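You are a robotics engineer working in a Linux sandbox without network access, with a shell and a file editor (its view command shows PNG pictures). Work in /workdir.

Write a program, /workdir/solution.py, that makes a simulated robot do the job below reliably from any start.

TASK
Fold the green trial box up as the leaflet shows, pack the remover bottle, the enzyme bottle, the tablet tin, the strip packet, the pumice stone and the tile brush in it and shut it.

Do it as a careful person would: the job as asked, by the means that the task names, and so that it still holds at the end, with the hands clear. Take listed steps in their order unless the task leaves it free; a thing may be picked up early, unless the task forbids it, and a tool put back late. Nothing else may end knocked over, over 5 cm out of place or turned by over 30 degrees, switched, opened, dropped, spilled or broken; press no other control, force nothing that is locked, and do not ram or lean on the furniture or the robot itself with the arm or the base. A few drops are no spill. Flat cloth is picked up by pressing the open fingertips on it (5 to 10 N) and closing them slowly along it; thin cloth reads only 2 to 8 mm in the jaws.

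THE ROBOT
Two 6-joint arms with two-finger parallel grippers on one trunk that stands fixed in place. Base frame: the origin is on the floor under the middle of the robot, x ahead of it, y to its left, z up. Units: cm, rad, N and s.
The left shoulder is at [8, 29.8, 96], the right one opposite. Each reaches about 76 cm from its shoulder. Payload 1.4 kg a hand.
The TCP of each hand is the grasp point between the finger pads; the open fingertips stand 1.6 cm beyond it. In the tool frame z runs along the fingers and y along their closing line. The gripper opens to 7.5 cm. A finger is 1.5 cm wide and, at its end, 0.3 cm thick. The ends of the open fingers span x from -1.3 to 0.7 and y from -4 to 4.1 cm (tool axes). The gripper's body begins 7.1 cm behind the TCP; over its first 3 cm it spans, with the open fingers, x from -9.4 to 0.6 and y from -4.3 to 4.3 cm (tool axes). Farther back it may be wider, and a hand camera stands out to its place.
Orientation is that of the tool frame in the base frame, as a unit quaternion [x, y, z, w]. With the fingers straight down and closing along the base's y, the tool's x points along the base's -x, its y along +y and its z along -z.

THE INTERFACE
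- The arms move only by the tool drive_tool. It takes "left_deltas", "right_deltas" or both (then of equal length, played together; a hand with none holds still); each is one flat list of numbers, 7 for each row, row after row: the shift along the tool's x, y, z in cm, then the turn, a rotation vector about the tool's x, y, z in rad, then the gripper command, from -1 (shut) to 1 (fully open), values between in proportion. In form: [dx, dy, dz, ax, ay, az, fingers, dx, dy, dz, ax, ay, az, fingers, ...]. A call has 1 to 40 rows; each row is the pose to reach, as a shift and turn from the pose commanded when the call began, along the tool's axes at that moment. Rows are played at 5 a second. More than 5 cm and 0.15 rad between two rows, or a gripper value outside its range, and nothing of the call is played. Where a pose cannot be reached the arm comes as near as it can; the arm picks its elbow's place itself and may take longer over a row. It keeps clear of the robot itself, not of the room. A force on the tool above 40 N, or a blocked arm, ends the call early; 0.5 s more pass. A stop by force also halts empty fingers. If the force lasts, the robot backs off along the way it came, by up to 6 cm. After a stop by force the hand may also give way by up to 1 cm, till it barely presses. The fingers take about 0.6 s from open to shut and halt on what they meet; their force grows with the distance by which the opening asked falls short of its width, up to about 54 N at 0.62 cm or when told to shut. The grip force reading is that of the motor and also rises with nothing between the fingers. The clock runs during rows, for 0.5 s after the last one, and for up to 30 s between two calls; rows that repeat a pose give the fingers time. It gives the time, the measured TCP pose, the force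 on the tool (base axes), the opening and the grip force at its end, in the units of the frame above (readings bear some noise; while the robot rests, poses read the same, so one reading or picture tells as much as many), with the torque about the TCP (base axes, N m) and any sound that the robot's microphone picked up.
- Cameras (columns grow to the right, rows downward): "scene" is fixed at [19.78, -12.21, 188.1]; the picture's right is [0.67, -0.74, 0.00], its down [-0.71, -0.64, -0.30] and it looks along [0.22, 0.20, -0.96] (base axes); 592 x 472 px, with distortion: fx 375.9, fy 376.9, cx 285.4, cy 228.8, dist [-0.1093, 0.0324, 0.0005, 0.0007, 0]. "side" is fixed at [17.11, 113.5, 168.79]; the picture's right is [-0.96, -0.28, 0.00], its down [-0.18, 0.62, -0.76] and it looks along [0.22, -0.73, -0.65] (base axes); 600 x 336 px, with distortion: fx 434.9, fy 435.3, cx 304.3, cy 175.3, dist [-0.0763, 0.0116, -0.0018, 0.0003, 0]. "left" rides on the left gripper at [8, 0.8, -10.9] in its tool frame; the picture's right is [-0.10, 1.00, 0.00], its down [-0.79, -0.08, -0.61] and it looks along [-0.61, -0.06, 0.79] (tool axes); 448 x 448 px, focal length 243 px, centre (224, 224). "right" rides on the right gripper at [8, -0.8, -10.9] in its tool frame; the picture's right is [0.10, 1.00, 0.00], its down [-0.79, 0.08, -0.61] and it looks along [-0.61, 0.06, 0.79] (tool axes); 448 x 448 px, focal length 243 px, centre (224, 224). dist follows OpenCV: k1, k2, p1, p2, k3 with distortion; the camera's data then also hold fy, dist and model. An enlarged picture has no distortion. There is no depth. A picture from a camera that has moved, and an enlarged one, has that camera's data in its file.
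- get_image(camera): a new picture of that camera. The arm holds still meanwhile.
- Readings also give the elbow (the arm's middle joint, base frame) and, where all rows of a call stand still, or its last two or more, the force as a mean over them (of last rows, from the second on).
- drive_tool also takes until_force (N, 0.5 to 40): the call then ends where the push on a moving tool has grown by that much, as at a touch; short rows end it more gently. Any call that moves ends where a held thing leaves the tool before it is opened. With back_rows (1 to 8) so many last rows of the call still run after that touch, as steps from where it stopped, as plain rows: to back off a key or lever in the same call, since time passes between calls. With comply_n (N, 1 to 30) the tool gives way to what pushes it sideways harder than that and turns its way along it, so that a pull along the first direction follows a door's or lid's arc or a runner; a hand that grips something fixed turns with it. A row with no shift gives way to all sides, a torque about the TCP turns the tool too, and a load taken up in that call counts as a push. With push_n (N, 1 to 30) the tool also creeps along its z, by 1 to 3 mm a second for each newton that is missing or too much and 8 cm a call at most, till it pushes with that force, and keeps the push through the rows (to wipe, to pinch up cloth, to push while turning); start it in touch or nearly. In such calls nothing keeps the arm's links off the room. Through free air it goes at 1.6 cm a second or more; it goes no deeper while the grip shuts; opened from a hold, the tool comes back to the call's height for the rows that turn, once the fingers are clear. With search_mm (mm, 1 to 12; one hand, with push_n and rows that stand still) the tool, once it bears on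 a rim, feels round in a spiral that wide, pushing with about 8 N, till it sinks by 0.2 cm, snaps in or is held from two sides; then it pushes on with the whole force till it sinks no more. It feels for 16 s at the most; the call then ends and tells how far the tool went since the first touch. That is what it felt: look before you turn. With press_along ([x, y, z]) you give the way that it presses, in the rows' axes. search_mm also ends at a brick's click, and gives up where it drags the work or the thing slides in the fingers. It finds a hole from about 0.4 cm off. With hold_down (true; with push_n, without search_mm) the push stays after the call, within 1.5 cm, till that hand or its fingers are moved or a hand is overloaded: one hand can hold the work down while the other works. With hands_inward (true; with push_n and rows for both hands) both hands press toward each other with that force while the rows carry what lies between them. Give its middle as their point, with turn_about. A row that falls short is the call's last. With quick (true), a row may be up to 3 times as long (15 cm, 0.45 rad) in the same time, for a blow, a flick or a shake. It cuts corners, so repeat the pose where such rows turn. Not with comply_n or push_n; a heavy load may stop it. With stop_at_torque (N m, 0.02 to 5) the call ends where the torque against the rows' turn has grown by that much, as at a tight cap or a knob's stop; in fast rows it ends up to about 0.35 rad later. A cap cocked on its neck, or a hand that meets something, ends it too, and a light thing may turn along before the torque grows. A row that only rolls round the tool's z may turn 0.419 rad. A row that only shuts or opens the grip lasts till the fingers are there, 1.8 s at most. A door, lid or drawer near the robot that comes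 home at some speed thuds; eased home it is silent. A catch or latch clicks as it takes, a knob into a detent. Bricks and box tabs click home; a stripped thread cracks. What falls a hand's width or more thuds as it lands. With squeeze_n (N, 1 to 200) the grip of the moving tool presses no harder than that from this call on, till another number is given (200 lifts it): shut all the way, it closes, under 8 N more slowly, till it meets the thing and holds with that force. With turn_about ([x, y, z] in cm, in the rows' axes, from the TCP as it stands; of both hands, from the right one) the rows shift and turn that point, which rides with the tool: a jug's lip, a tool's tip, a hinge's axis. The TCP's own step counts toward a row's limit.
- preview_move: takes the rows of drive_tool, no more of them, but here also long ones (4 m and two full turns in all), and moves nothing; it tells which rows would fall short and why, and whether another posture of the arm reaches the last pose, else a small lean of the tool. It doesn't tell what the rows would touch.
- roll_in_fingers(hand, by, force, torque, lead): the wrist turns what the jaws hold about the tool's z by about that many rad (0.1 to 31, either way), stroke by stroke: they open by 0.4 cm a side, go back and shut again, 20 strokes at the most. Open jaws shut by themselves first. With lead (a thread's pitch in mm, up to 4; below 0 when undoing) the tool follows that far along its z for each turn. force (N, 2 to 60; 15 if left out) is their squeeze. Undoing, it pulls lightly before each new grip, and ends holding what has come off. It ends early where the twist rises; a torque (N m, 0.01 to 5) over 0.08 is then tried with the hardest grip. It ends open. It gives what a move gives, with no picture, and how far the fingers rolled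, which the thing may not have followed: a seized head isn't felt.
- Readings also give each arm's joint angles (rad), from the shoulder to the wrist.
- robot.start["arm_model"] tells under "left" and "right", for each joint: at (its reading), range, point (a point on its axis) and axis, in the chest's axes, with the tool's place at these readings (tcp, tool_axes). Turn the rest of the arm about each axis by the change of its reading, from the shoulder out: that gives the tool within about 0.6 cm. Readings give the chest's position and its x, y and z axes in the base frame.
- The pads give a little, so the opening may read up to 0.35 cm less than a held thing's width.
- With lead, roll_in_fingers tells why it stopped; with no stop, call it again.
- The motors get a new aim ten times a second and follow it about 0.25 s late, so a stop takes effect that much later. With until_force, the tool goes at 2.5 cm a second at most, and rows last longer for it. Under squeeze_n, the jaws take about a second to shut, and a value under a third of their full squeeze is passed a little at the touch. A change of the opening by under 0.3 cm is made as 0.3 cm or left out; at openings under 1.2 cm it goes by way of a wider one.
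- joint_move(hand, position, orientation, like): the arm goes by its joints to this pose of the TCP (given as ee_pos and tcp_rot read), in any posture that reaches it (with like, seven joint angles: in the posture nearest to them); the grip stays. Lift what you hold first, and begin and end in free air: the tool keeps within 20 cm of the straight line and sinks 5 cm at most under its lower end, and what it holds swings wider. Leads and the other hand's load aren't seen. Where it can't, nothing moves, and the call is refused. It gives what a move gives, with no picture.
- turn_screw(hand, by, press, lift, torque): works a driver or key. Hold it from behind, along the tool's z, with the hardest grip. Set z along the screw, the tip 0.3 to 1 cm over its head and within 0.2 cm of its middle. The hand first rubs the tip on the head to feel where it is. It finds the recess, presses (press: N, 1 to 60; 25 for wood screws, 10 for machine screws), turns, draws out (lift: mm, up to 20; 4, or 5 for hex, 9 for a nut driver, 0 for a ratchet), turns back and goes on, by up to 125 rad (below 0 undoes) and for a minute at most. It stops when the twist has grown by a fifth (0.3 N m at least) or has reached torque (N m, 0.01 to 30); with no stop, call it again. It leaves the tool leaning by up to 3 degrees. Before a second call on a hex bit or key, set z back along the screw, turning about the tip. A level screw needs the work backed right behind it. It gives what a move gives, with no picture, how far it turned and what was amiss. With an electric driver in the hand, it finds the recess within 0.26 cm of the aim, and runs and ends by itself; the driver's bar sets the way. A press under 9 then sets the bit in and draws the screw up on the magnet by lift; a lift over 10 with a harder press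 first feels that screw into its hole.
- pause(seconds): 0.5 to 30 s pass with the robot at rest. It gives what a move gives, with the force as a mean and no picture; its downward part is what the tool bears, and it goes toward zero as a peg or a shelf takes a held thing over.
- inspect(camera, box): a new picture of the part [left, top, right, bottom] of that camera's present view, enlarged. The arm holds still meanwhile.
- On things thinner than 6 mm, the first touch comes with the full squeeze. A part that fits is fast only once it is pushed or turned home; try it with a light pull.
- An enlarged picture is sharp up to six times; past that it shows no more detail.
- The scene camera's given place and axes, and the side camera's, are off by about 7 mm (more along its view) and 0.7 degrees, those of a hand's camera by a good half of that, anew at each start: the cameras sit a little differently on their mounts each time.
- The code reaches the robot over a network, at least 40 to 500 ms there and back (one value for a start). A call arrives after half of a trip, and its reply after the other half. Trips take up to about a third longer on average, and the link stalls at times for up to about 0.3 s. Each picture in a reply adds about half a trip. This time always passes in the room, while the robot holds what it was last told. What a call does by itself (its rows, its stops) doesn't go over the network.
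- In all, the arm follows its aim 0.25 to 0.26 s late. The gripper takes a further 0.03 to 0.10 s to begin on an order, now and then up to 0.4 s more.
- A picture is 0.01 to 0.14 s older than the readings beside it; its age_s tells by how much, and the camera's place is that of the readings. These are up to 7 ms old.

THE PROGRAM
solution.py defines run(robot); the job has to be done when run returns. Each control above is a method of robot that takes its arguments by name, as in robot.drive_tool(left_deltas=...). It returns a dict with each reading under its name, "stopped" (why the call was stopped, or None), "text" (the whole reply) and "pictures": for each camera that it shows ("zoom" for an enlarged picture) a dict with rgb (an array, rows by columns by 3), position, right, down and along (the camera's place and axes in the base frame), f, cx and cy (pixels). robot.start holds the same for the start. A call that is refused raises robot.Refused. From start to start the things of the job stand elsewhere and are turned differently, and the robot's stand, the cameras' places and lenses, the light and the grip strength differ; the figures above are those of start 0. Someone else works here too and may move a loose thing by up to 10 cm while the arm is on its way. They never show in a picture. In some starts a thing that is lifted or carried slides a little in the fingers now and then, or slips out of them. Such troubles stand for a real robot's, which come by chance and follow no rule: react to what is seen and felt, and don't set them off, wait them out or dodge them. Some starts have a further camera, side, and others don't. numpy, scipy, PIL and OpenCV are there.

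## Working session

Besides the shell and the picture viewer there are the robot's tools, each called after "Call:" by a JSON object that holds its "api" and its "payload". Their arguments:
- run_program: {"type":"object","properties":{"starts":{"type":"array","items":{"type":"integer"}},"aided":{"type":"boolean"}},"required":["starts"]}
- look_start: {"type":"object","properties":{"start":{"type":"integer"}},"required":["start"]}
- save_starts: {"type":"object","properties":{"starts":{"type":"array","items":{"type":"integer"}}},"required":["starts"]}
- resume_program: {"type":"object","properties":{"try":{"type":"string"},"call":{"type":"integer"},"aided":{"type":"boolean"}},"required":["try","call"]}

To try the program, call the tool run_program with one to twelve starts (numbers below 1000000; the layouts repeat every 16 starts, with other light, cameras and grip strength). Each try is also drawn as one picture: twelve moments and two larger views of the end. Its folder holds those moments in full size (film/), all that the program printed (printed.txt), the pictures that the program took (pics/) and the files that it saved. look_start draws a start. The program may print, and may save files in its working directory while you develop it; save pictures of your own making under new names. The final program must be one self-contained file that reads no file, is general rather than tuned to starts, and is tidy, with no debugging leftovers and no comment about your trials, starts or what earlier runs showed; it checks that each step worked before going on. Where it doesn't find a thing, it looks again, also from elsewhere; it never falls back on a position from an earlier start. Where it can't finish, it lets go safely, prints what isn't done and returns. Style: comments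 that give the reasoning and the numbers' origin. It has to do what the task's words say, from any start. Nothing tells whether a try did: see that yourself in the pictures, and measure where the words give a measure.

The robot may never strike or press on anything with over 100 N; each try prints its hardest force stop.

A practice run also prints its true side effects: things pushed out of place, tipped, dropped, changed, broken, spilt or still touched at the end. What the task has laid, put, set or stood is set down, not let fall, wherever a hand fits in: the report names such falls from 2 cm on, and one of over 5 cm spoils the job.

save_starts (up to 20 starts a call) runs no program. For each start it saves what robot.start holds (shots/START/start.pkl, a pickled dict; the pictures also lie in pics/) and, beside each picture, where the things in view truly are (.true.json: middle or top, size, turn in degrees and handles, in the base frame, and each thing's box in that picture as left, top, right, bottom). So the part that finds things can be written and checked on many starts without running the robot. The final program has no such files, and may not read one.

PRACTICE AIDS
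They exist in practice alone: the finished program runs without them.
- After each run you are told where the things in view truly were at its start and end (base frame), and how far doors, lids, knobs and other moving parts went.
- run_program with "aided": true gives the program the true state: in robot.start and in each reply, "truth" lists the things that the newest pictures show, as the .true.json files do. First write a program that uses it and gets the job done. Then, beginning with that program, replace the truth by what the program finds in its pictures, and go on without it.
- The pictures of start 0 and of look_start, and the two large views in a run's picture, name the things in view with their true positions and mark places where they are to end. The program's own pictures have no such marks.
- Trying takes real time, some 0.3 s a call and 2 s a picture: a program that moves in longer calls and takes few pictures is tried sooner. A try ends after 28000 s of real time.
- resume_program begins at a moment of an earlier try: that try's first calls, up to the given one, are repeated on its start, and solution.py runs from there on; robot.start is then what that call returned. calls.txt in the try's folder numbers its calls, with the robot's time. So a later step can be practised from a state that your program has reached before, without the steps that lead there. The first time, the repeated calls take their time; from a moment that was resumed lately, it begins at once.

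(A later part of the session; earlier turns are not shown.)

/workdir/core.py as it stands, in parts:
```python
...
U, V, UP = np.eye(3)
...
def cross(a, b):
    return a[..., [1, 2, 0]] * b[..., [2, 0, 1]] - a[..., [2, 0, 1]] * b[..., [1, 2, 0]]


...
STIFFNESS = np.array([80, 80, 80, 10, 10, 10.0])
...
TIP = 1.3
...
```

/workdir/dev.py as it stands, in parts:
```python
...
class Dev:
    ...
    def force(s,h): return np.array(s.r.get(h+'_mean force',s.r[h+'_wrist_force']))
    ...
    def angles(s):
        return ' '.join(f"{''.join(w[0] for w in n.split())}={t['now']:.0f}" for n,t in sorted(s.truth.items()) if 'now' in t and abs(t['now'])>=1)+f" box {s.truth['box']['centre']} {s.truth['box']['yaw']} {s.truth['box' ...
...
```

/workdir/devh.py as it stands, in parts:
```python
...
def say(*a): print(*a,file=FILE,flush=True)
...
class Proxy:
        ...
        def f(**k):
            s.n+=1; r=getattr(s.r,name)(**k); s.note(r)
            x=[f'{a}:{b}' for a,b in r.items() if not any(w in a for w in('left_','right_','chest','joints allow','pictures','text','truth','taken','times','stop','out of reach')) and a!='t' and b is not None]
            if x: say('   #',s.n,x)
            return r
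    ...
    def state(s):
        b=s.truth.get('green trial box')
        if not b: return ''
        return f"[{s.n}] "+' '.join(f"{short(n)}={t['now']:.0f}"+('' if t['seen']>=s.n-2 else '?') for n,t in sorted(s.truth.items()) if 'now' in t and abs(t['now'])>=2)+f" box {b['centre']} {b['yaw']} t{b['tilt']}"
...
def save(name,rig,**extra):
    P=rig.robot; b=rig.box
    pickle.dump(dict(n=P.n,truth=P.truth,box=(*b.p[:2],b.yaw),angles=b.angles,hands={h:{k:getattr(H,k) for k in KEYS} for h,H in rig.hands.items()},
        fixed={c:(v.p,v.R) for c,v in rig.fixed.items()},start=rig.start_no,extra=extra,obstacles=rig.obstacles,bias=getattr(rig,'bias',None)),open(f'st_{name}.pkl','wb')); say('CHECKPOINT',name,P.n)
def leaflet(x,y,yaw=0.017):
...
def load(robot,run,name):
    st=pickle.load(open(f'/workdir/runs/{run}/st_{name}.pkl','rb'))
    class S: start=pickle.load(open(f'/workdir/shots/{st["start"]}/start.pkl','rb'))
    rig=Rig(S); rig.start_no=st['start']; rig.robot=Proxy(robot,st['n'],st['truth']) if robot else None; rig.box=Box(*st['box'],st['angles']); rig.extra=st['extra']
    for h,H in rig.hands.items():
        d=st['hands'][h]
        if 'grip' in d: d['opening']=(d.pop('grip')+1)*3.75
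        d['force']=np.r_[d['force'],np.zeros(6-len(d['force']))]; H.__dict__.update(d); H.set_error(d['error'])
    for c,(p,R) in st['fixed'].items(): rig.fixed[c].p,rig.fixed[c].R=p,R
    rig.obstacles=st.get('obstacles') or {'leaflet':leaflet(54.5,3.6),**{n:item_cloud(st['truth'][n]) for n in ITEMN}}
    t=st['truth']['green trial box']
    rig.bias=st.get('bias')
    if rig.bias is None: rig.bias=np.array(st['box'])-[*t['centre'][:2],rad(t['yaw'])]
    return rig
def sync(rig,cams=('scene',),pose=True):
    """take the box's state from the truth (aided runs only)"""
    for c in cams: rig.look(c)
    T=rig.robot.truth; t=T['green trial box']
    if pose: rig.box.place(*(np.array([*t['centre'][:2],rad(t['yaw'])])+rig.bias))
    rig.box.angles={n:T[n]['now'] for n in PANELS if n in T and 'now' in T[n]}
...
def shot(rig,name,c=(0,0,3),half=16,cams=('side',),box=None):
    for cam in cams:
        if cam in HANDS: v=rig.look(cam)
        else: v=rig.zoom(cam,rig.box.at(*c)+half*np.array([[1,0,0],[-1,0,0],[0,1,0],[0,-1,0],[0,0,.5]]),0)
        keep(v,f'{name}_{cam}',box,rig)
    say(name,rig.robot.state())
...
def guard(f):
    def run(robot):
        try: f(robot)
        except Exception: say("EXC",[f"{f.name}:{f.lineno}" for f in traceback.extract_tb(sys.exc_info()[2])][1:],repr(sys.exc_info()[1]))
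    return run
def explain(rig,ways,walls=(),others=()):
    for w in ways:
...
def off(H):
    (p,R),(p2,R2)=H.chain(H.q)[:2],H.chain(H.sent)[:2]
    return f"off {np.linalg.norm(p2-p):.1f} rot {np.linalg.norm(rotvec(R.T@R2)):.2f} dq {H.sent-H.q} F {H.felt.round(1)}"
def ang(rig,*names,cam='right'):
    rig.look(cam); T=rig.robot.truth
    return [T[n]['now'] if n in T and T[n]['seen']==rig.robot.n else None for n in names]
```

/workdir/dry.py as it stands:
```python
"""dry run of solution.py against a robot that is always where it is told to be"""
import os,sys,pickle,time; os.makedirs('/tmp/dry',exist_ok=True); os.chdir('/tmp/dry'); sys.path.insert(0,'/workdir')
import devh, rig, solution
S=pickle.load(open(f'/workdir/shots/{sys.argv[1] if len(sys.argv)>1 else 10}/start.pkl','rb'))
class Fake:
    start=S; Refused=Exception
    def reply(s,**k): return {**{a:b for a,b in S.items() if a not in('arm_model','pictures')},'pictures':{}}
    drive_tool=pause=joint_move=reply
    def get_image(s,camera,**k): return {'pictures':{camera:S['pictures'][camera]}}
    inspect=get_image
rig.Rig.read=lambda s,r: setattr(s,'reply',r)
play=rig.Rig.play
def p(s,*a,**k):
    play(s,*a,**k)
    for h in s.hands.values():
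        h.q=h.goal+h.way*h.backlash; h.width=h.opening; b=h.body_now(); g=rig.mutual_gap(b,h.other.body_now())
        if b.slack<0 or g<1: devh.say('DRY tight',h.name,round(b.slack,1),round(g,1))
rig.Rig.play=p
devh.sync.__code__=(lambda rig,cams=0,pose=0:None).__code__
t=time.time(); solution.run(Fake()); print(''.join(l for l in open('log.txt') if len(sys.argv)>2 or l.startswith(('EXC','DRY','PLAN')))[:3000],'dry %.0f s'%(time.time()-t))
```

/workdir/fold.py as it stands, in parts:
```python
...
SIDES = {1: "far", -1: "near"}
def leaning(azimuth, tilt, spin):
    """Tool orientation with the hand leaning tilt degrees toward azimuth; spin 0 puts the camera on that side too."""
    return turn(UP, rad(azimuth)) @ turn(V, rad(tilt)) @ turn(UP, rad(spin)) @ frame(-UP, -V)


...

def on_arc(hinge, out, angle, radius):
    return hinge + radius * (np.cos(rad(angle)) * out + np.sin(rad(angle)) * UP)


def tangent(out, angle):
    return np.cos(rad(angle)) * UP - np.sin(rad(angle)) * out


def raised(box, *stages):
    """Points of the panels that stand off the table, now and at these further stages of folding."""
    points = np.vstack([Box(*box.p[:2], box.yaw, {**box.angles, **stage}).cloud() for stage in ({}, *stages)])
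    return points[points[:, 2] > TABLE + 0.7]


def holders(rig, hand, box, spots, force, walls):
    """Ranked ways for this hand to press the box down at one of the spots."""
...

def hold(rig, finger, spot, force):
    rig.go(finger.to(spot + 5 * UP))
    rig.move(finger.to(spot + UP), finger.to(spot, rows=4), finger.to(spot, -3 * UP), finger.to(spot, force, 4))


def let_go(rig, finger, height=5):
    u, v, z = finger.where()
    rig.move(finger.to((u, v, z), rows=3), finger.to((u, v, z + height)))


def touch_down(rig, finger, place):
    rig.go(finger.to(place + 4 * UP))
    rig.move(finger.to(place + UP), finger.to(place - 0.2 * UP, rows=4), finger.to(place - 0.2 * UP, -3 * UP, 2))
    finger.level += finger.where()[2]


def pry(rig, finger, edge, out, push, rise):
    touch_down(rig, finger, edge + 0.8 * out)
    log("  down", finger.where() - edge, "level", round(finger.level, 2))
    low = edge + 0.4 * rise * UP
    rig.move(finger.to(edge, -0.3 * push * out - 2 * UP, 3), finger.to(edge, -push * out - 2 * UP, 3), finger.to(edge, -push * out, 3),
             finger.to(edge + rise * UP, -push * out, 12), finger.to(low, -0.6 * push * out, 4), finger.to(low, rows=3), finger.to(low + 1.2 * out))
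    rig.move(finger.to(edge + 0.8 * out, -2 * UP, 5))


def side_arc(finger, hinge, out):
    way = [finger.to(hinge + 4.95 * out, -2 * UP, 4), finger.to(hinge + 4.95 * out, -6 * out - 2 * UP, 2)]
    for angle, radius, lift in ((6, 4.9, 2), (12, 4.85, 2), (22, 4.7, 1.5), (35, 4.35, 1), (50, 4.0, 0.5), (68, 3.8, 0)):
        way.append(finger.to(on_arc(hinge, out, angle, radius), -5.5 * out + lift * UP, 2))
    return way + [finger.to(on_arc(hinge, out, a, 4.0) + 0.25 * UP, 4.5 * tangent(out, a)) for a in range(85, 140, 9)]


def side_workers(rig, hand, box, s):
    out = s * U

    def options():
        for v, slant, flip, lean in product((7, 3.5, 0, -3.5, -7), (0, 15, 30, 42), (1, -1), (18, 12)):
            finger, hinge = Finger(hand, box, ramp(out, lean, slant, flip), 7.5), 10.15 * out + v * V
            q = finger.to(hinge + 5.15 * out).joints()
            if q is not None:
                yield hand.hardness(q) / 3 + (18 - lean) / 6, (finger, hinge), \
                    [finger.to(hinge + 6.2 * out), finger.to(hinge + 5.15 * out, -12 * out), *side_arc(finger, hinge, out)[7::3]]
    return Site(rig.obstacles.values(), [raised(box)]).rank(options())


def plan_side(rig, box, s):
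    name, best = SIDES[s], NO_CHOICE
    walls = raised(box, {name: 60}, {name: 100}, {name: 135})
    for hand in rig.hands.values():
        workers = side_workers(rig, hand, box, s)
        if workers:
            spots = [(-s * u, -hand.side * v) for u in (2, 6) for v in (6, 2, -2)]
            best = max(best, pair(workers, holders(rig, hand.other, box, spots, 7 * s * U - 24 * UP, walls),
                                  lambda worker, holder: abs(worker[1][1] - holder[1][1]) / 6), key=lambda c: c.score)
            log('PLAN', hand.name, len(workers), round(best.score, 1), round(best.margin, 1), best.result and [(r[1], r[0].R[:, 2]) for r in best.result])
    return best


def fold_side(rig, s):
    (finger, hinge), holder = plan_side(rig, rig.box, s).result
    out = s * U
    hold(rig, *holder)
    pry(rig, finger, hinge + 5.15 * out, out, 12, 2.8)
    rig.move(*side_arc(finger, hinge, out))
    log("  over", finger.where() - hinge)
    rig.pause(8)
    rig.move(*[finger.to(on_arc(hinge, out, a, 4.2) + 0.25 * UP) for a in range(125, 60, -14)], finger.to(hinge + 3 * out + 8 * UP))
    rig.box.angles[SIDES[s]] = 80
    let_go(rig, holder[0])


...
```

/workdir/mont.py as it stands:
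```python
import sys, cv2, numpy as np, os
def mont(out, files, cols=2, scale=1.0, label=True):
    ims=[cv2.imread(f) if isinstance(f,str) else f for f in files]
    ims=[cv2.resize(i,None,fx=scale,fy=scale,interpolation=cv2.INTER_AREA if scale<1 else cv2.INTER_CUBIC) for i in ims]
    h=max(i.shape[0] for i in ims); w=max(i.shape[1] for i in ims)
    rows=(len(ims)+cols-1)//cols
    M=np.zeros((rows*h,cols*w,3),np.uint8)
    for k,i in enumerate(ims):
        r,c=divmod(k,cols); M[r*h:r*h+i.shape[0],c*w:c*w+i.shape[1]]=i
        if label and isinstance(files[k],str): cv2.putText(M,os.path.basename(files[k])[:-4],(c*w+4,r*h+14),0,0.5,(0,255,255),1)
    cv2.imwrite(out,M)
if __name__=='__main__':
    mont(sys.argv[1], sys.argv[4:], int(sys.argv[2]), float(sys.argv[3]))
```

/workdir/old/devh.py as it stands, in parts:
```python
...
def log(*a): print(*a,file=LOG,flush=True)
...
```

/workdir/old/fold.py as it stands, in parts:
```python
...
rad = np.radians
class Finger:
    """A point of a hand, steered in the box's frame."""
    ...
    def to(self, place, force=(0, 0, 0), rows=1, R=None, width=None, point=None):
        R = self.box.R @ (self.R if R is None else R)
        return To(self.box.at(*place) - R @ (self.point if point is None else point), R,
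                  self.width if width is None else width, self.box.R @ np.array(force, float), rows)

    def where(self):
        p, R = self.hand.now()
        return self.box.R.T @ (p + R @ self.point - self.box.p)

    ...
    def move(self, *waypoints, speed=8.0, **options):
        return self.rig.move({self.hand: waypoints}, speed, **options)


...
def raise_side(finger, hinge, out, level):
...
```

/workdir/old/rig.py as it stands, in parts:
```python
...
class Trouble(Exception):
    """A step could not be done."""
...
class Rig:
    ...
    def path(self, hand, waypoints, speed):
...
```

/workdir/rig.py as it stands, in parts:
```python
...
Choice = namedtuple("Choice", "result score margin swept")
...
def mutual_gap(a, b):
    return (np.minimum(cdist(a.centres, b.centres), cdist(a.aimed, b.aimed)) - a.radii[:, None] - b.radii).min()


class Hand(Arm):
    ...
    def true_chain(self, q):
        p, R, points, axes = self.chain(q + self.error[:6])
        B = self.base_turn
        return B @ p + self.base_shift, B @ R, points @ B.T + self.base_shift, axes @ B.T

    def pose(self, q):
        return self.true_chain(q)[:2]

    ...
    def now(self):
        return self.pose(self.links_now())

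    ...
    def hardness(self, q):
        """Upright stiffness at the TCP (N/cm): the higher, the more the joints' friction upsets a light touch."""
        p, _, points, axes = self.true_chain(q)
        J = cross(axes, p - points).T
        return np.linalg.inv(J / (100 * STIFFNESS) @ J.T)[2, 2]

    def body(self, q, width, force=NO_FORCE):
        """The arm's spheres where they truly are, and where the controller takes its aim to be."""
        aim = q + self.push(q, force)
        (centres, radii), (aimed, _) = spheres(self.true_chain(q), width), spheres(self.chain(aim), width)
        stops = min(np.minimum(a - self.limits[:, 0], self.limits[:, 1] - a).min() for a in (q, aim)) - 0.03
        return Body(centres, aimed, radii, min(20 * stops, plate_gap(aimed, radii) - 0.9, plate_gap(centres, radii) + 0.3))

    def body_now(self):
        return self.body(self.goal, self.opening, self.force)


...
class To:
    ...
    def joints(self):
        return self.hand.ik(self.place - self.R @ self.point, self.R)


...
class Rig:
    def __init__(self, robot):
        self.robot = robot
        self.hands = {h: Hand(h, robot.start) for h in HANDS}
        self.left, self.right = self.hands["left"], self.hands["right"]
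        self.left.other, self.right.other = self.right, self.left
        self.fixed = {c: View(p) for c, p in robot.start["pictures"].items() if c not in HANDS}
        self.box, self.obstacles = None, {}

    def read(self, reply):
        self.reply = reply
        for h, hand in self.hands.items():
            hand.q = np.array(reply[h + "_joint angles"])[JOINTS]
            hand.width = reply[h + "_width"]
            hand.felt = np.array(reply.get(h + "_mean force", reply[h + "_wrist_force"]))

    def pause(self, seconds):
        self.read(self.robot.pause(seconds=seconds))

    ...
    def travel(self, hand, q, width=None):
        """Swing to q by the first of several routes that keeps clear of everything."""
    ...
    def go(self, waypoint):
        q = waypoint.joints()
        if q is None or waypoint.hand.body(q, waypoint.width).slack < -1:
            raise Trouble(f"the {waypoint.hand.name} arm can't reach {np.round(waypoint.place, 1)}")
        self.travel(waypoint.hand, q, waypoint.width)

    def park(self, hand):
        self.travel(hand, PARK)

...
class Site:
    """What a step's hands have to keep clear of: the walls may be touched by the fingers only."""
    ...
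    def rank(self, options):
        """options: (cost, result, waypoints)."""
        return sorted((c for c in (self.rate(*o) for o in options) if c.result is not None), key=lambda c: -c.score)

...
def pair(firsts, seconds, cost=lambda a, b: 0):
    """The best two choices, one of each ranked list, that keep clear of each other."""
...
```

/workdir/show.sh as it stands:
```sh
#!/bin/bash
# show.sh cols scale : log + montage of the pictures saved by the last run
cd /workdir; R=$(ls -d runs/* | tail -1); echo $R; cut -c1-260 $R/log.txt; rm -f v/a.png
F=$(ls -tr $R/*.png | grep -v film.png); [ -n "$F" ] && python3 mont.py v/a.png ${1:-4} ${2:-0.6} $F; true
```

Call:
{"api": "resume_program", "payload": {"try": "026_start10", "call": 76, "aided": true}}

```text
start 10: the program ran to its end; ended at 253 s after 41 calls; force stops 0; side effects: trial box is still touched; trial box left side is still touched; picture: runs/036_start10/film.png
truly, at the start (base frame, cm): green trial box middle [35.3, -3.2, 74.1], turned -3.0 degrees; remover bottle middle [20.6, -25.1, 75.1], turned 98.0 degrees; green trial box inside top [35.3, -3.0, 74.3], turned -3.0 degrees; enzyme bottle middle [29.5, -32.4, 75.1], turned 48.0 degrees; tablet tin middle [58.4, -28.1, 75.1], turned 80.0 degrees; strip packet middle [35.9, 50.6, 75.0], turned 174.0 degrees; pumice stone middle [30.2, 43.3, 75.1], turned 57.0 degrees; tile brush middle [49.2, 33.8, 75.1], turned 117.0 degrees; green trial box front wall middle [34.6, -15.0, 74.1], turned to -0.0 degrees (shut 90.0, open 0.0); green trial box wall top middle [34.4, -18.0, 74.1], turned to -0.0 degrees (shut 90.0, open 0.0); green trial box left front ear middle [21.8, -14.1, 74.1], turned to -0.0 degrees (shut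 90.0, open 0.0); green trial box inner wall middle [34.3, -20.9, 74.1], turned to -0.0 degrees (shut 90.0, open 0.0); green trial box left side middle [22.5, -2.4, 74.1], turned to 0.0 degrees (shut 90.0, open 0.0); green trial box right front ear middle [47.4, -15.6, 74.1], turned to -0.0 degrees (shut 90.0, open 0.0); green trial box right side middle [48.1, -3.9, 74.1], turned to 0.0 degrees (shut 90.0, open 0.0); green trial box back wall middle [36.0, 8.6, 74.1], turned to -0.0 degrees (shut 90.0, open 0.0)
truly, at the end (base frame, cm): green trial box middle [39.3, -1.1, 74.1], turned 8.0 degrees; remover bottle middle [20.6, -25.1, 75.1], turned 98.0 degrees; green trial box inside top [39.3, -0.9, 74.3], turned 8.0 degrees; enzyme bottle middle [29.5, -32.4, 75.1], turned 48.0 degrees; tablet tin middle [58.4, -28.1, 75.1], turned 80.0 degrees; strip packet middle [35.9, 50.6, 75.0], turned 174.0 degrees; pumice stone middle [30.2, 43.3, 75.1], turned 57.0 degrees; tile brush middle [49.2, 33.8, 75.1], turned 117.0 degrees; green trial box back wall middle [37.7, 10.7, 74.1], turned to 0.2 degrees (shut 90.0, open 0.0); green trial box left front ear middle [32.6, -13.8, 76.2], turned to -5.9 degrees (shut 90.0, open 0.0); green trial box front wall middle [40.9, -12.8, 74.2], turned to 0.1 degrees (shut 90.0, open 0.0); green trial box left side middle [31.2, -2.2, 75.9], turned to 137.8 degrees (shut 90.0, open 0.0); green trial box wall top middle [41.4, -15.7, 74.2], turned to 0.0 degrees (shut 90.0, open 0.0); green trial box right back ear middle [48.2, 12.1, 76.7], turned to -1.1 degrees (shut 90.0, open 0.0); green trial box right side middle [49.8, 0.4, 76.8], turned to 80.0 degrees (shut 90.0, open 0.0); green trial box left back ear middle [29.4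, 9.4, 76.1], turned to -5.9 degrees (shut 90.0, open 0.0)
truly, parts that move: green trial box front wall turns from 90 (shut) to 0 (open) degrees: -0 at the start, -0 to 0.2 on the way, 0.1 at the end; green trial box wall top turns from 90 (shut) to 0 (open) degrees: -0 at the start, -0 to -0 on the way, 0 at the end; green trial box left front ear turns from 90 (shut) to 0 (open) degrees: -0 at the start, -5.9 to 0.1 on the way, -5.9 at the end; green trial box inner wall turns from 90 (shut) to 0 (open) degrees: -0 at the start, -0 to -0 on the way, 0 at the end; green trial box left side turns from 90 (shut) to 0 (open) degrees: 0 at the start, 0 to 137.8 on the way, 137.8 at the end; green trial box right front ear turns from 90 (shut) to 0 (open) degrees: -0 at the start, -1.1 to -0 on the way, -1.1 at the end; green trial box right side turns from 90 (shut) to 0 (open) degrees: 0 at the start, 0 to 80.2 on the way, 80 at the end; green trial box back wall turns from 90 (shut) to 0 (open) degrees: -0 at the start, -0.1 to 0.2 on the way, 0.2 at the end
```

```bash
cd /workdir && ./show.sh 4 0.8
```

```text
runs/036_start10
PLAN left 40 -13.3 0.1 [(array([-10.15,   3.5 ,   0.  ]), array([ 0.15, -0.67, -0.73])), (array([ 2., -6.,  0.]), array([ 0.12,  0.12, -0.98]))]
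PLAN right 38 -11.0 1.3 [(array([-10.15,  -7.  ,  -0.  ]), array([ 0.15,  0.67, -0.73])), (array([2., 6., 0.]), array([ 0.12, -0.12, -0.98]))]
   travel left [ 0.64  0.72  1.52  0.68  1.55 -0.06] vias 0 short 0.0
   travel right [ 0.57  0.07  2.67 -0.14  1.   -1.06] vias 0 short 0.0
  down [-1.34 -0.18  0.  ] level -0.35
CHECKPOINT pried 82
[9.4]
0 aim [-4.95  0.    0.  ] is [-7.05 -0.34 -0.02] off 1.7 rot 0.08 dq [ 0.    0.04 -0.02 -0.05  0.04 -0.04] F [-3.3 -7.7 16. ] q [ 0.54  0.31  2.68 -0.31  0.95 -1.05] [9.4]
1 aim [-4.95  0.    0.  ] is [-6.75 -0.52 -0.03] off 7.1 rot 0.29 dq [ 0.01  0.02 -0.05 -0.2   0.12 -0.07] F [ -8.1 -10.   15.9] q [ 0.53  0.31  2.68 -0.31  0.96 -1.06] [9.4]
2 aim [-4.87  0.    0.51] is [-4.7  -0.37  0.62] off 7.1 rot 0.25 dq [ 0.   -0.04 -0.05 -0.13  0.05 -0.04] F [-5.8 -3.4 -1.4] q [ 0.54  0.28  2.67 -0.34  1.   -1.08] [12.9]
3 aim [-4.74  0.    1.01] is [-4.66 -0.36  0.99] off 7.2 rot 0.24 dq [-0.   -0.04 -0.06 -0.12  0.02 -0.04] F [-5.4 -3.4 -1.9] q [ 0.54  0.26  2.67 -0.32  1.   -1.08] [17.4]
4 aim [-4.36  0.    1.76] is [-4.42 -0.32  1.68] off 7.2 rot 0.24 dq [-0.02 -0.04 -0.06 -0.13  0.02 -0.03] F [-5.4 -2.2 -3.3] q [ 0.54  0.23  2.64 -0.26  1.   -1.09] [25.0]
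5 aim [-3.56  0.    2.5 ] is [-4.14 -0.35  2.25] off 7.5 rot 0.25 dq [-0.02 -0.04 -0.06 -0.12  0.02 -0.04] F [-6.6 -1.  -3.4] q [ 0.53  0.22  2.61 -0.19  0.99 -1.1 ] [32.3]
6 aim [-2.57  0.    3.06] is [-3.96 -0.34  2.37] off 6.7 rot 0.23 dq [-0.02 -0.   -0.06 -0.14  0.04 -0.05] F [-8.6 -1.8 -0.4] q [ 0.51  0.24  2.56 -0.13  0.97 -1.11] [33.6]
a6 [99] far=80 near=34 box [39.3, -1.1, 74.1] 8.0 t0
7 aim [-1.42  0.    3.52] is [-3.62 -0.37  2.83] off 7.2 rot 0.26 dq [-0.02  0.   -0.07 -0.15  0.06 -0.05] F [-9.6 -2.8  1.8] q [ 0.49  0.25  2.52 -0.06  0.94 -1.13] [40.8]
8 aim [-0.35  0.    4.23] is [-0.63 -0.26  4.54] off 5.9 rot 0.21 dq [-0.01 -0.02 -0.04 -0.12  0.05 -0.03] F [-6.8 -1.6  0.6] q [ 0.47  0.22  2.45 -0.01  0.96 -1.16] [81.0]
9 aim [0.28 0.   4.24] is [ 0.74 -0.12  4.27] off 4.0 rot 0.14 dq [-0.01  0.02 -0.04 -0.09  0.03 -0.04] F [-5.4 -2.2  3.3] q [ 0.46  0.26  2.42 -0.04  0.97 -1.16] [100.1]
a9 [107] far=80 near=102 box [39.3, -1.1, 74.1] 8.0 t0
10 aim [0.9  0.   4.15] is [ 1.53 -0.11  4.07] off 3.1 rot 0.11 dq [-0.01  0.01 -0.04 -0.06  0.02 -0.04] F [-5.4 -1.6  1.3] q [ 0.46  0.28  2.4  -0.04  0.96 -1.17] [110.5]
11 aim [1.5  0.   3.96] is [ 2.05 -0.07  3.81] off 2.8 rot 0.10 dq [-0.01  0.02 -0.04 -0.05  0.02 -0.04] F [-4.7 -1.6  2.5] q [ 0.45  0.31  2.37 -0.04  0.96 -1.17] [119.0]
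12 aim [2.06 0.   3.68] is [ 2.6  -0.08  3.55] off 2.4 rot 0.08 dq [-0.01  0.02 -0.03 -0.04  0.03 -0.03] F [-4.5 -0.7  2.5] q [ 0.45  0.33  2.35 -0.04  0.95 -1.19] [126.6]
13 aim [2.57 0.   3.31] is [ 2.99 -0.12  3.13] off 2.0 rot 0.06 dq [-0.01  0.02 -0.03 -0.03  0.03 -0.02] F [-4.1 -1.3  3.4] q [ 0.44  0.36  2.33 -0.04  0.95 -1.19] [134.4]
14 aim [3.02 0.   2.87] is [ 3.13 -0.11  2.91] off 1.8 rot 0.06 dq [-0.01  0.03 -0.03 -0.03  0.03 -0.04] F [-5.  -2.9  7.6] q [ 0.44  0.38  2.32 -0.03  0.95 -1.19] [137.7]
```

```bash
cd /workdir && python3 - <<'E'
s=open('fold.py').read()
s=s.replace('''def on_arc(hinge, out, angle, radius):
    return hinge + radius * (np.cos(rad(angle)) * out + np.sin(rad(angle)) * UP)


def tangent(out, angle):
    return np.cos(rad(angle)) * UP - np.sin(rad(angle)) * out
''','''class Arc:
    """A fingertip's way round a crease: angles (degrees) count from out toward over; radii is a table of (angle, radius)."""

    def __init__(self, hinge, out, over, *radii):
        self.hinge, self.out, self.over, self.radii = hinge, out, over, np.array(radii).T

    def ray(self, angle):
        return np.cos(rad(angle)) * self.out + np.sin(rad(angle)) * self.over

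    def at(self, angle, beyond=0.0):
        return self.hinge + (np.interp(angle, *self.radii) + beyond) * self.ray(angle)

    def angle(self, place):
        d = place - self.hinge
        return 90 + np.degrees(np.arctan2(-d @ self.out, d @ self.over))


def sweep(rig, finger, arc, goal, force, most, step=14):
    """Push a panel round its crease. Each aim lies just ahead of where the finger has really got to, and the push grows while it lags."""
    angle, more, stuck = arc.angle(finger.where()), 0.0, 0
    while angle < goal - 3 and stuck < 2:
        aim = min(angle + step, goal)
        rig.move(finger.to(arc.at(aim), force(angle) + more * arc.ray(angle + 90)), rest=1)
        last, angle = angle, arc.angle(finger.where())
        log("    sweep %.0f more %.1f" % (angle, more), finger.where() - arc.at(angle), finger.hand.felt, (finger.hand.sent - finger.hand.q)[3:5])
        stuck += more >= most and angle < last + 2
        more = np.clip(more + 2.5 * (0.7 - (angle - last) / (aim - last)), -2, most)
    return angle
''')
a=s.index('def side_arc'); b=s.index('def side_workers')
s=s[:a]+'''def side_arc(hinge, out):
    return Arc(hinge, out, UP, (0, 4.95), (22, 4.7), (35, 4.35), (55, 3.9), (90, 4.2), (140, 4.2))


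'''+s[b:]
s=s.replace("*side_arc(finger, hinge, out)[7::3]]","*(finger.to(arc.at(a), 4.5 * arc.ray(a + 90)) for a in (60, 100, 140))]")
s=s.replace("            q = finger.to(hinge + 5.15 * out).joints()\n","            q, arc = finger.to(hinge + 5.15 * out).joints(), side_arc(hinge, out)\n")
a=s.index('    rig.move(*side_arc'); b=s.index('    rig.box.angles[SIDES[s]] = 80')
s=s[:a]+'''    raise_side(rig, finger, hinge, out)
'''+s[b:]
s=s.replace('def fold_side','''def raise_side(rig, finger, hinge, out):
    arc = side_arc(hinge, out)
    rig.move(finger.to(arc.at(0), -2 * UP, 4), finger.to(arc.at(0), -8 * out - 2 * UP, 3),
             *(finger.to(arc.at(a), -push * out + 2 * UP, 3) for a, push in ((8, 8), (18, 8), (30, 6))))
    sweep(rig, finger, arc, 150, lambda a: 4 * arc.ray(a + 90) - np.interp(a, (30, 60), (3, 0)) * arc.ray(a), 5)
    rig.pause(8)
    rig.move(*(finger.to(arc.at(a), rows=2) for a in range(130, 60, -15)), finger.to(hinge + 3 * out + 8 * UP))


def fold_side''')
open('fold.py','w').write(s)
E
cat > solution.py <<'E'
import sys; sys.path.insert(0,'/workdir')
from devh import *
from fold import *
@guard
def run(robot):
    rig=load(robot,'036_start10','pried'); s=-1; out=s*U; X=rig.extra
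    finger=Finger(rig.right,rig.box,X['R'],7.5); finger.level=X['level']
    raise_side(rig,finger,X['hinge'],out)
    let_go(rig,Finger(rig.left,rig.box,X['hR']))
    sync(rig); say(rig.robot.state())
    save('sides',rig)
E
python3 dry.py
```

```text
 dry 0 s
```

Call:
{"api": "resume_program", "payload": {"try": "036_start10", "call": 82, "aided": true}}

```text
start 10: the program ran to its end; ended at 234 s after 1 calls; force stops 1, the hardest at 40 N; side effects: trial box is still touched; trial box left side is still touched; picture: runs/037_start10/film.png
truly, at the start (base frame, cm): green trial box middle [35.3, -3.2, 74.1], turned -3.0 degrees; remover bottle middle [20.6, -25.1, 75.1], turned 98.0 degrees; green trial box inside top [35.3, -3.0, 74.3], turned -3.0 degrees; enzyme bottle middle [29.5, -32.4, 75.1], turned 48.0 degrees; tablet tin middle [58.4, -28.1, 75.1], turned 80.0 degrees; strip packet middle [35.9, 50.6, 75.0], turned 174.0 degrees; pumice stone middle [30.2, 43.3, 75.1], turned 57.0 degrees; tile brush middle [49.2, 33.8, 75.1], turned 117.0 degrees; green trial box front wall middle [34.6, -15.0, 74.1], turned to -0.0 degrees (shut 90.0, open 0.0); green trial box wall top middle [34.4, -18.0, 74.1], turned to -0.0 degrees (shut 90.0, open 0.0); green trial box left front ear middle [21.8, -14.1, 74.1], turned to -0.0 degrees (shut 90.0, open 0.0); green trial box inner wall middle [34.3, -20.9, 74.1], turned to -0.0 degrees (shut 90.0, open 0.0); green trial box left side middle [22.5, -2.4, 74.1], turned to 0.0 degrees (shut 90.0, open 0.0); green trial box right front ear middle [47.4, -15.6, 74.1], turned to -0.0 degrees (shut 90.0, open 0.0); green trial box right side middle [48.1, -3.9, 74.1], turned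 to 0.0 degrees (shut 90.0, open 0.0); green trial box back wall middle [36.0, 8.6, 74.1], turned to -0.0 degrees (shut 90.0, open 0.0)
truly, at the end (base frame, cm): green trial box middle [39.5, -1.0, 74.1], turned 8.0 degrees; remover bottle middle [20.6, -25.1, 75.1], turned 98.0 degrees; green trial box inside top [39.5, -0.8, 74.3], turned 8.0 degrees; enzyme bottle middle [29.5, -32.4, 75.1], turned 48.0 degrees; tablet tin middle [58.4, -28.1, 75.1], turned 80.0 degrees; strip packet middle [35.9, 50.6, 75.0], turned 174.0 degrees; pumice stone middle [30.2, 43.3, 75.1], turned 57.0 degrees; tile brush middle [49.2, 33.8, 75.1], turned 117.0 degrees; green trial box left front ear middle [28.5, -14.4, 74.7], turned to 0.1 degrees (shut 90.0, open 0.0); green trial box back wall middle [37.8, 10.7, 74.2], turned to 0.1 degrees (shut 90.0, open 0.0); green trial box left side middle [26.9, -2.8, 74.7], turned to 11.9 degrees (shut 90.0, open 0.0); green trial box right back ear middle [48.4, 12.2, 76.7], turned to -1.1 degrees (shut 90.0, open 0.0); green trial box right side middle [50.0, 0.5, 76.8], turned to 79.9 degrees (shut 90.0, open 0.0); green trial box front wall middle [41.2, -12.7, 74.2], turned to 0.3 degrees (shut 90.0, open 0.0); green trial box wall top middle [41.6, -15.6, 74.2], turned to 0.0 degrees (shut 90.0, open 0.0); green trial box left back ear middle [25.2, 8.9, 74.7], turned to 0.1 degrees (shut 90.0, open 0.0)
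truly, parts that move: green trial box front wall turns from 90 (shut) to 0 (open) degrees: -0 at the start, -0 to 0.3 on the way, 0.3 at the end; green trial box wall top turns from 90 (shut) to 0 (open) degrees: -0 at the start, -0 to -0 on the way, 0 at the end; green trial box left front ear turns from 90 (shut) to 0 (open) degrees: -0 at the start, -0 to 0.1 on the way, 0.1 at the end; green trial box inner wall turns from 90 (shut) to 0 (open) degrees: -0 at the start, -0 to -0 on the way, 0 at the end; green trial box left side turns from 90 (shut) to 0 (open) degrees: 0 at the start, 0 to 11.9 on the way, 11.9 at the end; green trial box right front ear turns from 90 (shut) to 0 (open) degrees: -0 at the start, -1.1 to -0 on the way, -1.1 at the end; green trial box right side turns from 90 (shut) to 0 (open) degrees: 0 at the start, 0 to 80.2 on the way, 79.9 at the end; green trial box back wall turns from 90 (shut) to 0 (open) degrees: -0 at the start, -0.1 to 0.2 on the way, 0.1 at the end
```

```bash
cd /workdir; ./show.sh 4 0.8
```

```text
runs/037_start10
STOP stopped in row 10 (left hand): the force on the tool passed its limit at 40 N (the readings are from after the stop); the commanded pose is now the measured one [] [(np.float64(3.8), np.float64(5.9))]
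EXC ['run:8', 'raise_side:124', 'move:256', 'play:234'] Trouble('stopped in row 10 (left hand): the force on the tool passed its limit at 40 N (the readings are from after the stop); the commanded pose is now the measured one')
```

```bash
cd /workdir && cat > /tmp/t.py <<'E'
import sys,os; sys.path.insert(0,'/workdir'); os.chdir('/tmp/dry')
from devh import *
rig=load(None,'036_start10','pried'); H=rig.left
print(H.q,H.goal,H.sent,H.way,H.force,H.hardness(H.q))
p,_,pts,ax=H.true_chain(H.q); J=np.vstack([cross(ax,p-pts).T/100,ax.T])
print(np.linalg.solve(J.T,STIFFNESS*(H.sent-H.q)), np.linalg.solve(J.T,STIFFNESS*(H.goal-H.q)),np.linalg.solve(J.T,STIFFNESS*(H.lag_middle+H.way*H.lag_half)))
print(H.pose(H.goal)[0]-H.now()[0])
E
python3 /tmp/t.py; ls runs/036_start10/pics | head; python3 - <<'E'
import pickle
S=pickle.load(open('/workdir/shots/10/start.pkl','rb'))
print([k for k in S])
E
```

```text
[ 0.65  0.82  1.58  0.55  1.54 -0.06] [ 0.64  0.81  1.57  0.54  1.55 -0.06] [ 0.67  0.97  1.67  0.64  1.47 -0.04] [ 1.    1.    1.   -1.    0.69 -0.71] [ -6.95  -0.81 -24.    -7.3    1.89   2.05] 4.882558349660963
[ -5.46  -1.31 -27.6    0.23   0.27  -0.03] [2.89 0.16 1.89 0.06 0.43 0.06] [-0.74 -0.44 -5.25  0.11 -0.22 -0.09]
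[ 1.05 -0.17  0.56]
112_scene.json
112_scene.png
114_scene.json
114_scene.png
116_scene.json
116_scene.png
118_scene.json
118_scene.png
120_scene.json
120_scene.png
['stopped', 'text', 't', 'left_ee_pos', 'left_tcp_rot', 'left_wrist_force', 'left_moment', 'left_width', 'left_gripper_force', 'left_joint angles', 'left_elbow', 'right_ee_pos', 'right_tcp_rot', 'right_wrist_force', 'right_moment', 'right_width', 'right_gripper_force', 'right_joint angles', 'right_elbow', 'chest position', 'chest axes', 'pictures', 'arm_model']
```

```bash
cd /workdir && cat > solution.py <<'E'
import sys; sys.path.insert(0,'/workdir')
from devh import *
from fold import *
@guard
def run(robot):
    rig=load(robot,'036_start10','pried'); s=-1; out=s*U; X=rig.extra
    finger=Finger(rig.right,rig.box,X['R'],7.5); finger.level=X['level']
    rig.pause(0.5); say(off(rig.left),off(rig.right))
    L=rig.left; rig.play({L:[(L.goal,0,L.force*[1,1,0.8,1,1,1])]}); say(off(rig.left))
    raise_side(rig,finger,X['hinge'],out); say(off(rig.left))
    let_go(rig,Finger(rig.left,rig.box,X['hR']))
    sync(rig); say(rig.robot.state())
    save('sides',rig)
E
python3 dry.py
```

```text
 dry 0 s
```

Call:
{"api": "resume_program", "payload": {"try": "036_start10", "call": 82, "aided": true}}

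```text
start 10: the program ran to its end; ended at 270 s after 24 calls; force stops 0; side effects: none; picture: runs/038_start10/film.png
truly, at the start (base frame, cm): green trial box middle [35.3, -3.2, 74.1], turned -3.0 degrees; remover bottle middle [20.6, -25.1, 75.1], turned 98.0 degrees; green trial box inside top [35.3, -3.0, 74.3], turned -3.0 degrees; enzyme bottle middle [29.5, -32.4, 75.1], turned 48.0 degrees; tablet tin middle [58.4, -28.1, 75.1], turned 80.0 degrees; strip packet middle [35.9, 50.6, 75.0], turned 174.0 degrees; pumice stone middle [30.2, 43.3, 75.1], turned 57.0 degrees; tile brush middle [49.2, 33.8, 75.1], turned 117.0 degrees; green trial box front wall middle [34.6, -15.0, 74.1], turned to -0.0 degrees (shut 90.0, open 0.0); green trial box wall top middle [34.4, -18.0, 74.1], turned to -0.0 degrees (shut 90.0, open 0.0); green trial box left front ear middle [21.8, -14.1, 74.1], turned to -0.0 degrees (shut 90.0, open 0.0); green trial box inner wall middle [34.3, -20.9, 74.1], turned to -0.0 degrees (shut 90.0, open 0.0); green trial box left side middle [22.5, -2.4, 74.1], turned to 0.0 degrees (shut 90.0, open 0.0); green trial box right front ear middle [47.4, -15.6, 74.1], turned to -0.0 degrees (shut 90.0, open 0.0); green trial box right side middle [48.1, -3.9, 74.1], turned to 0.0 degrees (shut 90.0, open 0.0); green trial box back wall middle [36.0, 8.6, 74.1], turned to -0.0 degrees (shut 90.0, open 0.0)
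truly, at the end (base frame, cm): green trial box middle [39.5, -0.9, 74.1], turned 9.0 degrees; remover bottle middle [20.6, -25.1, 75.1], turned 98.0 degrees; green trial box inside top [39.5, -0.8, 74.3], turned 9.0 degrees; enzyme bottle middle [29.5, -32.4, 75.1], turned 48.0 degrees; tablet tin middle [58.4, -28.1, 75.1], turned 80.0 degrees; strip packet middle [35.9, 50.6, 75.0], turned 174.0 degrees; pumice stone middle [30.2, 43.3, 75.1], turned 57.0 degrees; tile brush middle [49.2, 33.8, 75.1], turned 117.0 degrees; green trial box back wall middle [37.7, 10.8, 74.2], turned to 0.1 degrees (shut 90.0, open 0.0); green trial box left front ear middle [30.5, -14.1, 76.8], turned to -10.5 degrees (shut 90.0, open 0.0); green trial box left side middle [29.3, -2.5, 76.8], turned to 86.3 degrees (shut 90.0, open 0.0); green trial box right side middle [50.0, 0.7, 76.8], turned to 79.9 degrees (shut 90.0, open 0.0); green trial box right back ear middle [48.3, 12.3, 76.8], turned to -1.1 degrees (shut 90.0, open 0.0); green trial box left back ear middle [27.0, 9.0, 76.8], turned to -10.5 degrees (shut 90.0, open 0.0); green trial box front wall middle [41.3, -12.6, 74.2], turned to 0.1 degrees (shut 90.0, open 0.0); green trial box wall top middle [41.7, -15.6, 74.2], turned to 0.0 degrees (shut 90.0, open 0.0)
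truly, parts that move: green trial box front wall turns from 90 (shut) to 0 (open) degrees: -0 at the start, -0 to 0.2 on the way, 0.1 at the end; green trial box wall top turns from 90 (shut) to 0 (open) degrees: -0 at the start, -0 to -0 on the way, 0 at the end; green trial box left front ear turns from 90 (shut) to 0 (open) degrees: -0 at the start, -24.5 to 0.1 on the way, -10.5 at the end; green trial box inner wall turns from 90 (shut) to 0 (open) degrees: -0 at the start, -0 to -0 on the way, -0 at the end; green trial box left side turns from 90 (shut) to 0 (open) degrees: 0 at the start, 0 to 145.1 on the way, 86.3 at the end; green trial box right front ear turns from 90 (shut) to 0 (open) degrees: -0 at the start, -0 to -0 on the way, -0 at the end; green trial box right side turns from 90 (shut) to 0 (open) degrees: 0 at the start, 0 to 80.1 on the way, 79.9 at the end; green trial box back wall turns from 90 (shut) to 0 (open) degrees: -0 at the start, -0 to 0.2 on the way, 0.1 at the end
```

```bash
cd /workdir; ./show.sh 4 0.8
```

```text
runs/038_start10
off 11.5 rot 0.34 dq [ 0.02  0.15  0.09  0.09 -0.07  0.02] F [ 6.   0.2 27. ] off 1.3 rot 0.05 dq [ 0.01  0.04 -0.02 -0.04  0.03 -0.02] F [-3.3 -8.9 16.4]
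off 7.1 rot 0.23 dq [ 0.01  0.08  0.05  0.09 -0.06  0.02] F [ 3.6 -0.3 16.1]
    sweep 33 more 0.0 [-0.07 -0.35  0.05] [-5.8 -1.5 -3.6] [-0.11  0.01]
    sweep 37 more 0.9 [-0.13 -0.34  0.1 ] [-7.1 -3.  -1. ] [-0.13  0.01]
    sweep 37 more 2.1 [-0.14 -0.33  0.1 ] [-8.9 -3.8 -0.5] [-0.16  0.01]
    sweep 41 more 3.7 [-0.15 -0.35  0.13] [-9.7 -6.3  2.3] [-0.2   0.02]
    sweep 92 more 4.8 [-0.01  0.36 -0.14] [-5.4 -0.3 -2.4] [-0.15  0.03]
    sweep 95 more -2.0 [-0.01  0.43 -0.13] [-4.3 -0.6  1.9] [-0.04  0.03]
    sweep 97 more -0.8 [-0.02  0.35 -0.15] [-6.6 -0.1  1.3] [-0.09  0.07]
    sweep 110 more 0.6 [-0.02  0.4  -0.05] [-6.2  0.7  1.1] [-0.1   0.08]
    sweep 121 more 0.2 [-0.01  0.45 -0.02] [-5.1  0.1  2.5] [-0.06  0.07]
    sweep 134 more -0.1 [0.01 0.47 0.01] [-4.9  0.   3.4] [-0.04  0.06]
    sweep 140 more -0.6 [0.   0.47 0.  ] [-5.6 -1.2  9.1] [-0.05  0.07]
    sweep 143 more -0.1 [0.03 0.47 0.02] [-6.6 -1.5  8.3] [-0.06  0.08]
    sweep 143 more 1.1 [0.06 0.52 0.04] [-4.  -0.6  8.8] [-0.07  0.09]
    sweep 144 more 2.6 [0.07 0.48 0.05] [-4.4 -0.7 10.1] [-0.08  0.11]
    sweep 145 more 4.0 [-0.02  0.43 -0.01] [-4.2 -1.4 11. ] [-0.08  0.12]
    sweep 146 more 5.0 [-0.02  0.44 -0.01] [-3.7 -1.5 11. ] [-0.09  0.13]
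    sweep 146 more 5.0 [-0.02  0.44 -0.01] [-5.9  0.   9.7] [-0.08  0.13]
off 7.1 rot 0.23 dq [ 0.01  0.08  0.05  0.09 -0.06  0.02] F [ 4.3  0.7 13.9]
[106] far=80 near=86 nBE=-10 nFE=-10 box [39.5, -0.9, 74.1] 9.0 t0
CHECKPOINT sides 106
```

```bash
cd /workdir
python3 - <<'E'
s=open('fold.py').read()
s=s.replace("(0, 4.95), (22, 4.7), (35, 4.35), (55, 3.9), (90, 4.2), (140, 4.2))","(0, 4.95), (22, 4.75), (55, 4.6), (80, 4.1), (140, 4.2))")
a=s.index('def hold(rig'); b=s.index('def touch_down')
s=s[:a]+'''def hold(rig, finger, spot, force):
    rig.go(finger.to(spot + 5 * UP))
    rig.move(finger.to(spot + UP), finger.to(spot + 0.2 * UP, rows=3), finger.to(spot + 0.2 * UP, force, 4))
    rig.holder = finger
    log("  hold", finger.hand.name, spot, finger.where() - spot, finger.hand.felt)


def let_go(rig):
    if rig.holder:
        finger, rig.holder = rig.holder, None
        place = finger.where()
        rig.move(finger.to(place, rows=3), finger.to(place + 5 * UP))


def with_holder(rig, hand, workers, spots, force, walls, keep=True):
    """The best of these ways for one hand to work while the other holds the box down, which it then does."""
    if keep and rig.holder and rig.holder.hand is hand.other:
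        choice = pair(workers, [Choice(rig.holder, 0, 9, hand.other.body_now())])
        if choice.margin > 0:
            return choice.result[0]
    let_go(rig)
    choice = pair(workers, holders(rig, hand.other, rig.box, spots, force, walls))
    log("PLAN", hand.name, len(workers), round(choice.score, 1), round(choice.margin, 1))
    if choice.result is None:
        raise Trouble("the hands find no room")
    hold(rig, *choice.result[1])
    return choice.result[0]


'''+s[b:]
s=s.replace("7 * s * U - 24 * UP","7 * s * U - 20 * UP").replace("let_go(rig, holder[0])","let_go(rig)")
s+='''

def fold_ear(rig, s, e):
    box, side = rig.box, SIDES[s]
    name, hand = side + (" back ear" if e > 0 else " front ear"), rig.left if e > 0 else rig.right
    hinge = np.array([s * (10.15 + 3.2 / np.tan(rad(box.angles[side]))), 8.8 * e, 3.0])
    arc, start = Arc(hinge, e * V, -s * U, (0, 4.2), (145, 4.0)), box.angles.get(name, 0) - 32

    def options():
        for azimuth, tilt in product((60, 90, 120, 240, 270, 300), (0, 11, 22)):
            finger = Finger(hand, box, leaning(azimuth, tilt, 0), 0, (0, 0, TIP))
            yield abs(np.cos(rad(azimuth))) + (22 - tilt) / 15 * (np.sin(rad(azimuth)) * e > 0), finger, [finger.to(arc.at(a)) for a in (start, 45, 100, 145)]
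    walls = raised(box, {name: 90})
    finger = with_holder(rig, hand, Site(rig.obstacles.values(), [walls]).rank(options()), [(u, -4 * e) for u in (-3, 0, 3)], -16 * UP, walls)
    log("ear", name, finger.R[:, 0], finger.R[:, 2])
    rig.go(finger.to(arc.at(start) + 4.5 * UP))
    rig.move(finger.to(arc.at(start)), *(finger.to(arc.at(a), 1.3 * arc.ray(a + 90)) for a in np.linspace(start + 20, 145, 9)), rest=20)
    log("  at", arc.angle(finger.where()), finger.where() - arc.at(145), hand.felt)
    rig.move(*(finger.to(arc.at(a)) for a in (125, 105, 85, 65)), finger.to(arc.at(60) + 4.5 * UP))
    box.angles[name] = 90
'''
open('fold.py','w').write(s)
s=open('rig.py').read()
s=s.replace("self.box, self.obstacles = None, {}","self.box, self.holder, self.obstacles = None, None, {}")
s=s.replace('''        self.travel(waypoint.hand, q, waypoint.width)
''','''        other = waypoint.hand.other
        if not (self.holder and self.holder.hand is other) and mutual_gap(waypoint.hand.body(q, waypoint.width), other.body_now()) < 6:
            self.park(other)
        self.travel(waypoint.hand, q, waypoint.width)
''')
open('rig.py','w').write(s)
s=open('devh.py').read()
s=s.replace("        try: f(robot)\n","        t=time.time(); say('began',time.strftime('%H:%M:%S'))\n        try: f(robot)\n")
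s=s.replace("repr(sys.exc_info()[1]))\n","repr(sys.exc_info()[1]))\n        say('took %.0f s'%(time.time()-t))\n")
s=s.replace("extra=extra,","extra=extra,holder=rig.holder and (rig.holder.hand.name,rig.holder.R),")
s=s.replace("    t=st['truth']['green trial box']\n","    if st.get('holder'): rig.holder=Finger(rig.hands[st['holder'][0]],rig.box,st['holder'][1])\n    t=st['truth']['green trial box']\n")
open('devh.py','w').write(s)
E
cat > solution.py <<'E'
import sys; sys.path.insert(0,'/workdir')
from devh import *
from fold import *
@guard
def run(robot):
    rig=load(robot,'038_start10','sides')
    for s,e in ((1,1),(-1,1),(1,-1),(-1,-1)):
        fold_ear(rig,s,e); ang(rig,cam='left' if e>0 else 'right'); say(rig.robot.state())
    sync(rig); shot(rig,'ears',cams=('side','scene'))
    save('ears',rig)
E
python3 dry.py 10 all
```

```text
began 08:43:31
PLAN left 11 -3.6 0.5
   travel left [-0.8   0.1   1.6   1.3   1.57  0.  ] vias 0 short 0.0
   travel right [0.59 0.54 1.83 0.6  1.64 1.3 ] vias 0 short 0.0
  hold right [-3. -4.  0.] [0.  0.  0.2] [0. 0. 0.]
ear far back ear [ 0.    0.93 -0.37] [-0.   -0.37 -0.93]
   travel left [ 0.31  0.75  1.38  0.79  1.22 -1.1 ] vias 0 short 0.0
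  at 144.9876912512034 [-0. -0.  0.] [0. 0. 0.]
[113] far=80? near=86? nBE=-10? nFE=-10? box [39.5, -0.9, 74.1] 9.0 t0
PLAN left 9 -2.7 0.8
   travel left [-0.8   0.1   1.6   1.3   1.57  0.  ] vias 0 short 0.0
   travel right [0.6  0.83 1.31 0.83 1.64 0.43] vias 0 short 0.0
  hold right [ 3. -4.  0.] [-0.   0.   0.2] [0. 0. 0.]
ear near back ear [-0.5  -0.87  0.  ] [ 0.  0. -1.]
   travel left [0.72 0.13 2.31 0.66 1.55 1.9 ] vias 0 short 0.0
  at 145.12147124072618 [-0.01 -0.01  0.  ] [0. 0. 0.]
[121] far=80? near=86? nBE=-10? nFE=-10? box [39.5, -0.9, 74.1] 9.0 t0
PLAN right 5 -21.8 -1.5
   travel right [-0.8   0.1   1.6   1.3   1.57  0.  ] vias 0 short 0.0
   travel left [ 0.8   0.63  1.67  0.77  1.38 -1.43] vias 2 short 0.0
  hold left [-3.  4.  0.] [-0.  -0.   0.2] [0. 0. 0.]
ear far front ear [ 0.    0.98 -0.19] [-0.   -0.19 -0.98]
   travel right [0.37 1.18 0.55 1.44 1.76 1.77] vias 0 short 0.0
  at 144.99211115367643 [-0. -0. -0.] [0. 0. 0.]
[129] far=80? near=86? nBE=-10? nFE=-10? box [39.5, -0.9, 74.1] 9.0 t0
PLAN right 13 -2.4 0.9
   travel right [-0.8   0.1   1.6   1.3   1.57  0.  ] vias 0 short 0.0
   travel left [0.56 0.58 1.81 0.33 1.53 0.78] vias 0 short 0.0
  hold left [3. 4. 0.] [-0.01 -0.01  0.2 ] [0. 0. 0.]
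ear near front ear [-0.   -0.93 -0.37] [ 0.    0.37 -0.93]
   travel right [ 0.53  0.08  2.35  0.55  1.21 -1.19] vias 0 short 0.0
  at 145.05085545569068 [-0.  0.  0.] [0. 0. 0.]
[137] far=80? near=86? nBE=-10? nFE=-10? box [39.5, -0.9, 74.1] 9.0 t0
ears [139] far=80? near=86? nBE=-10? nFE=-10? box [39.5, -0.9, 74.1] 9.0 t0
CHECKPOINT ears 139
took 2 s
 dry 2 s
```

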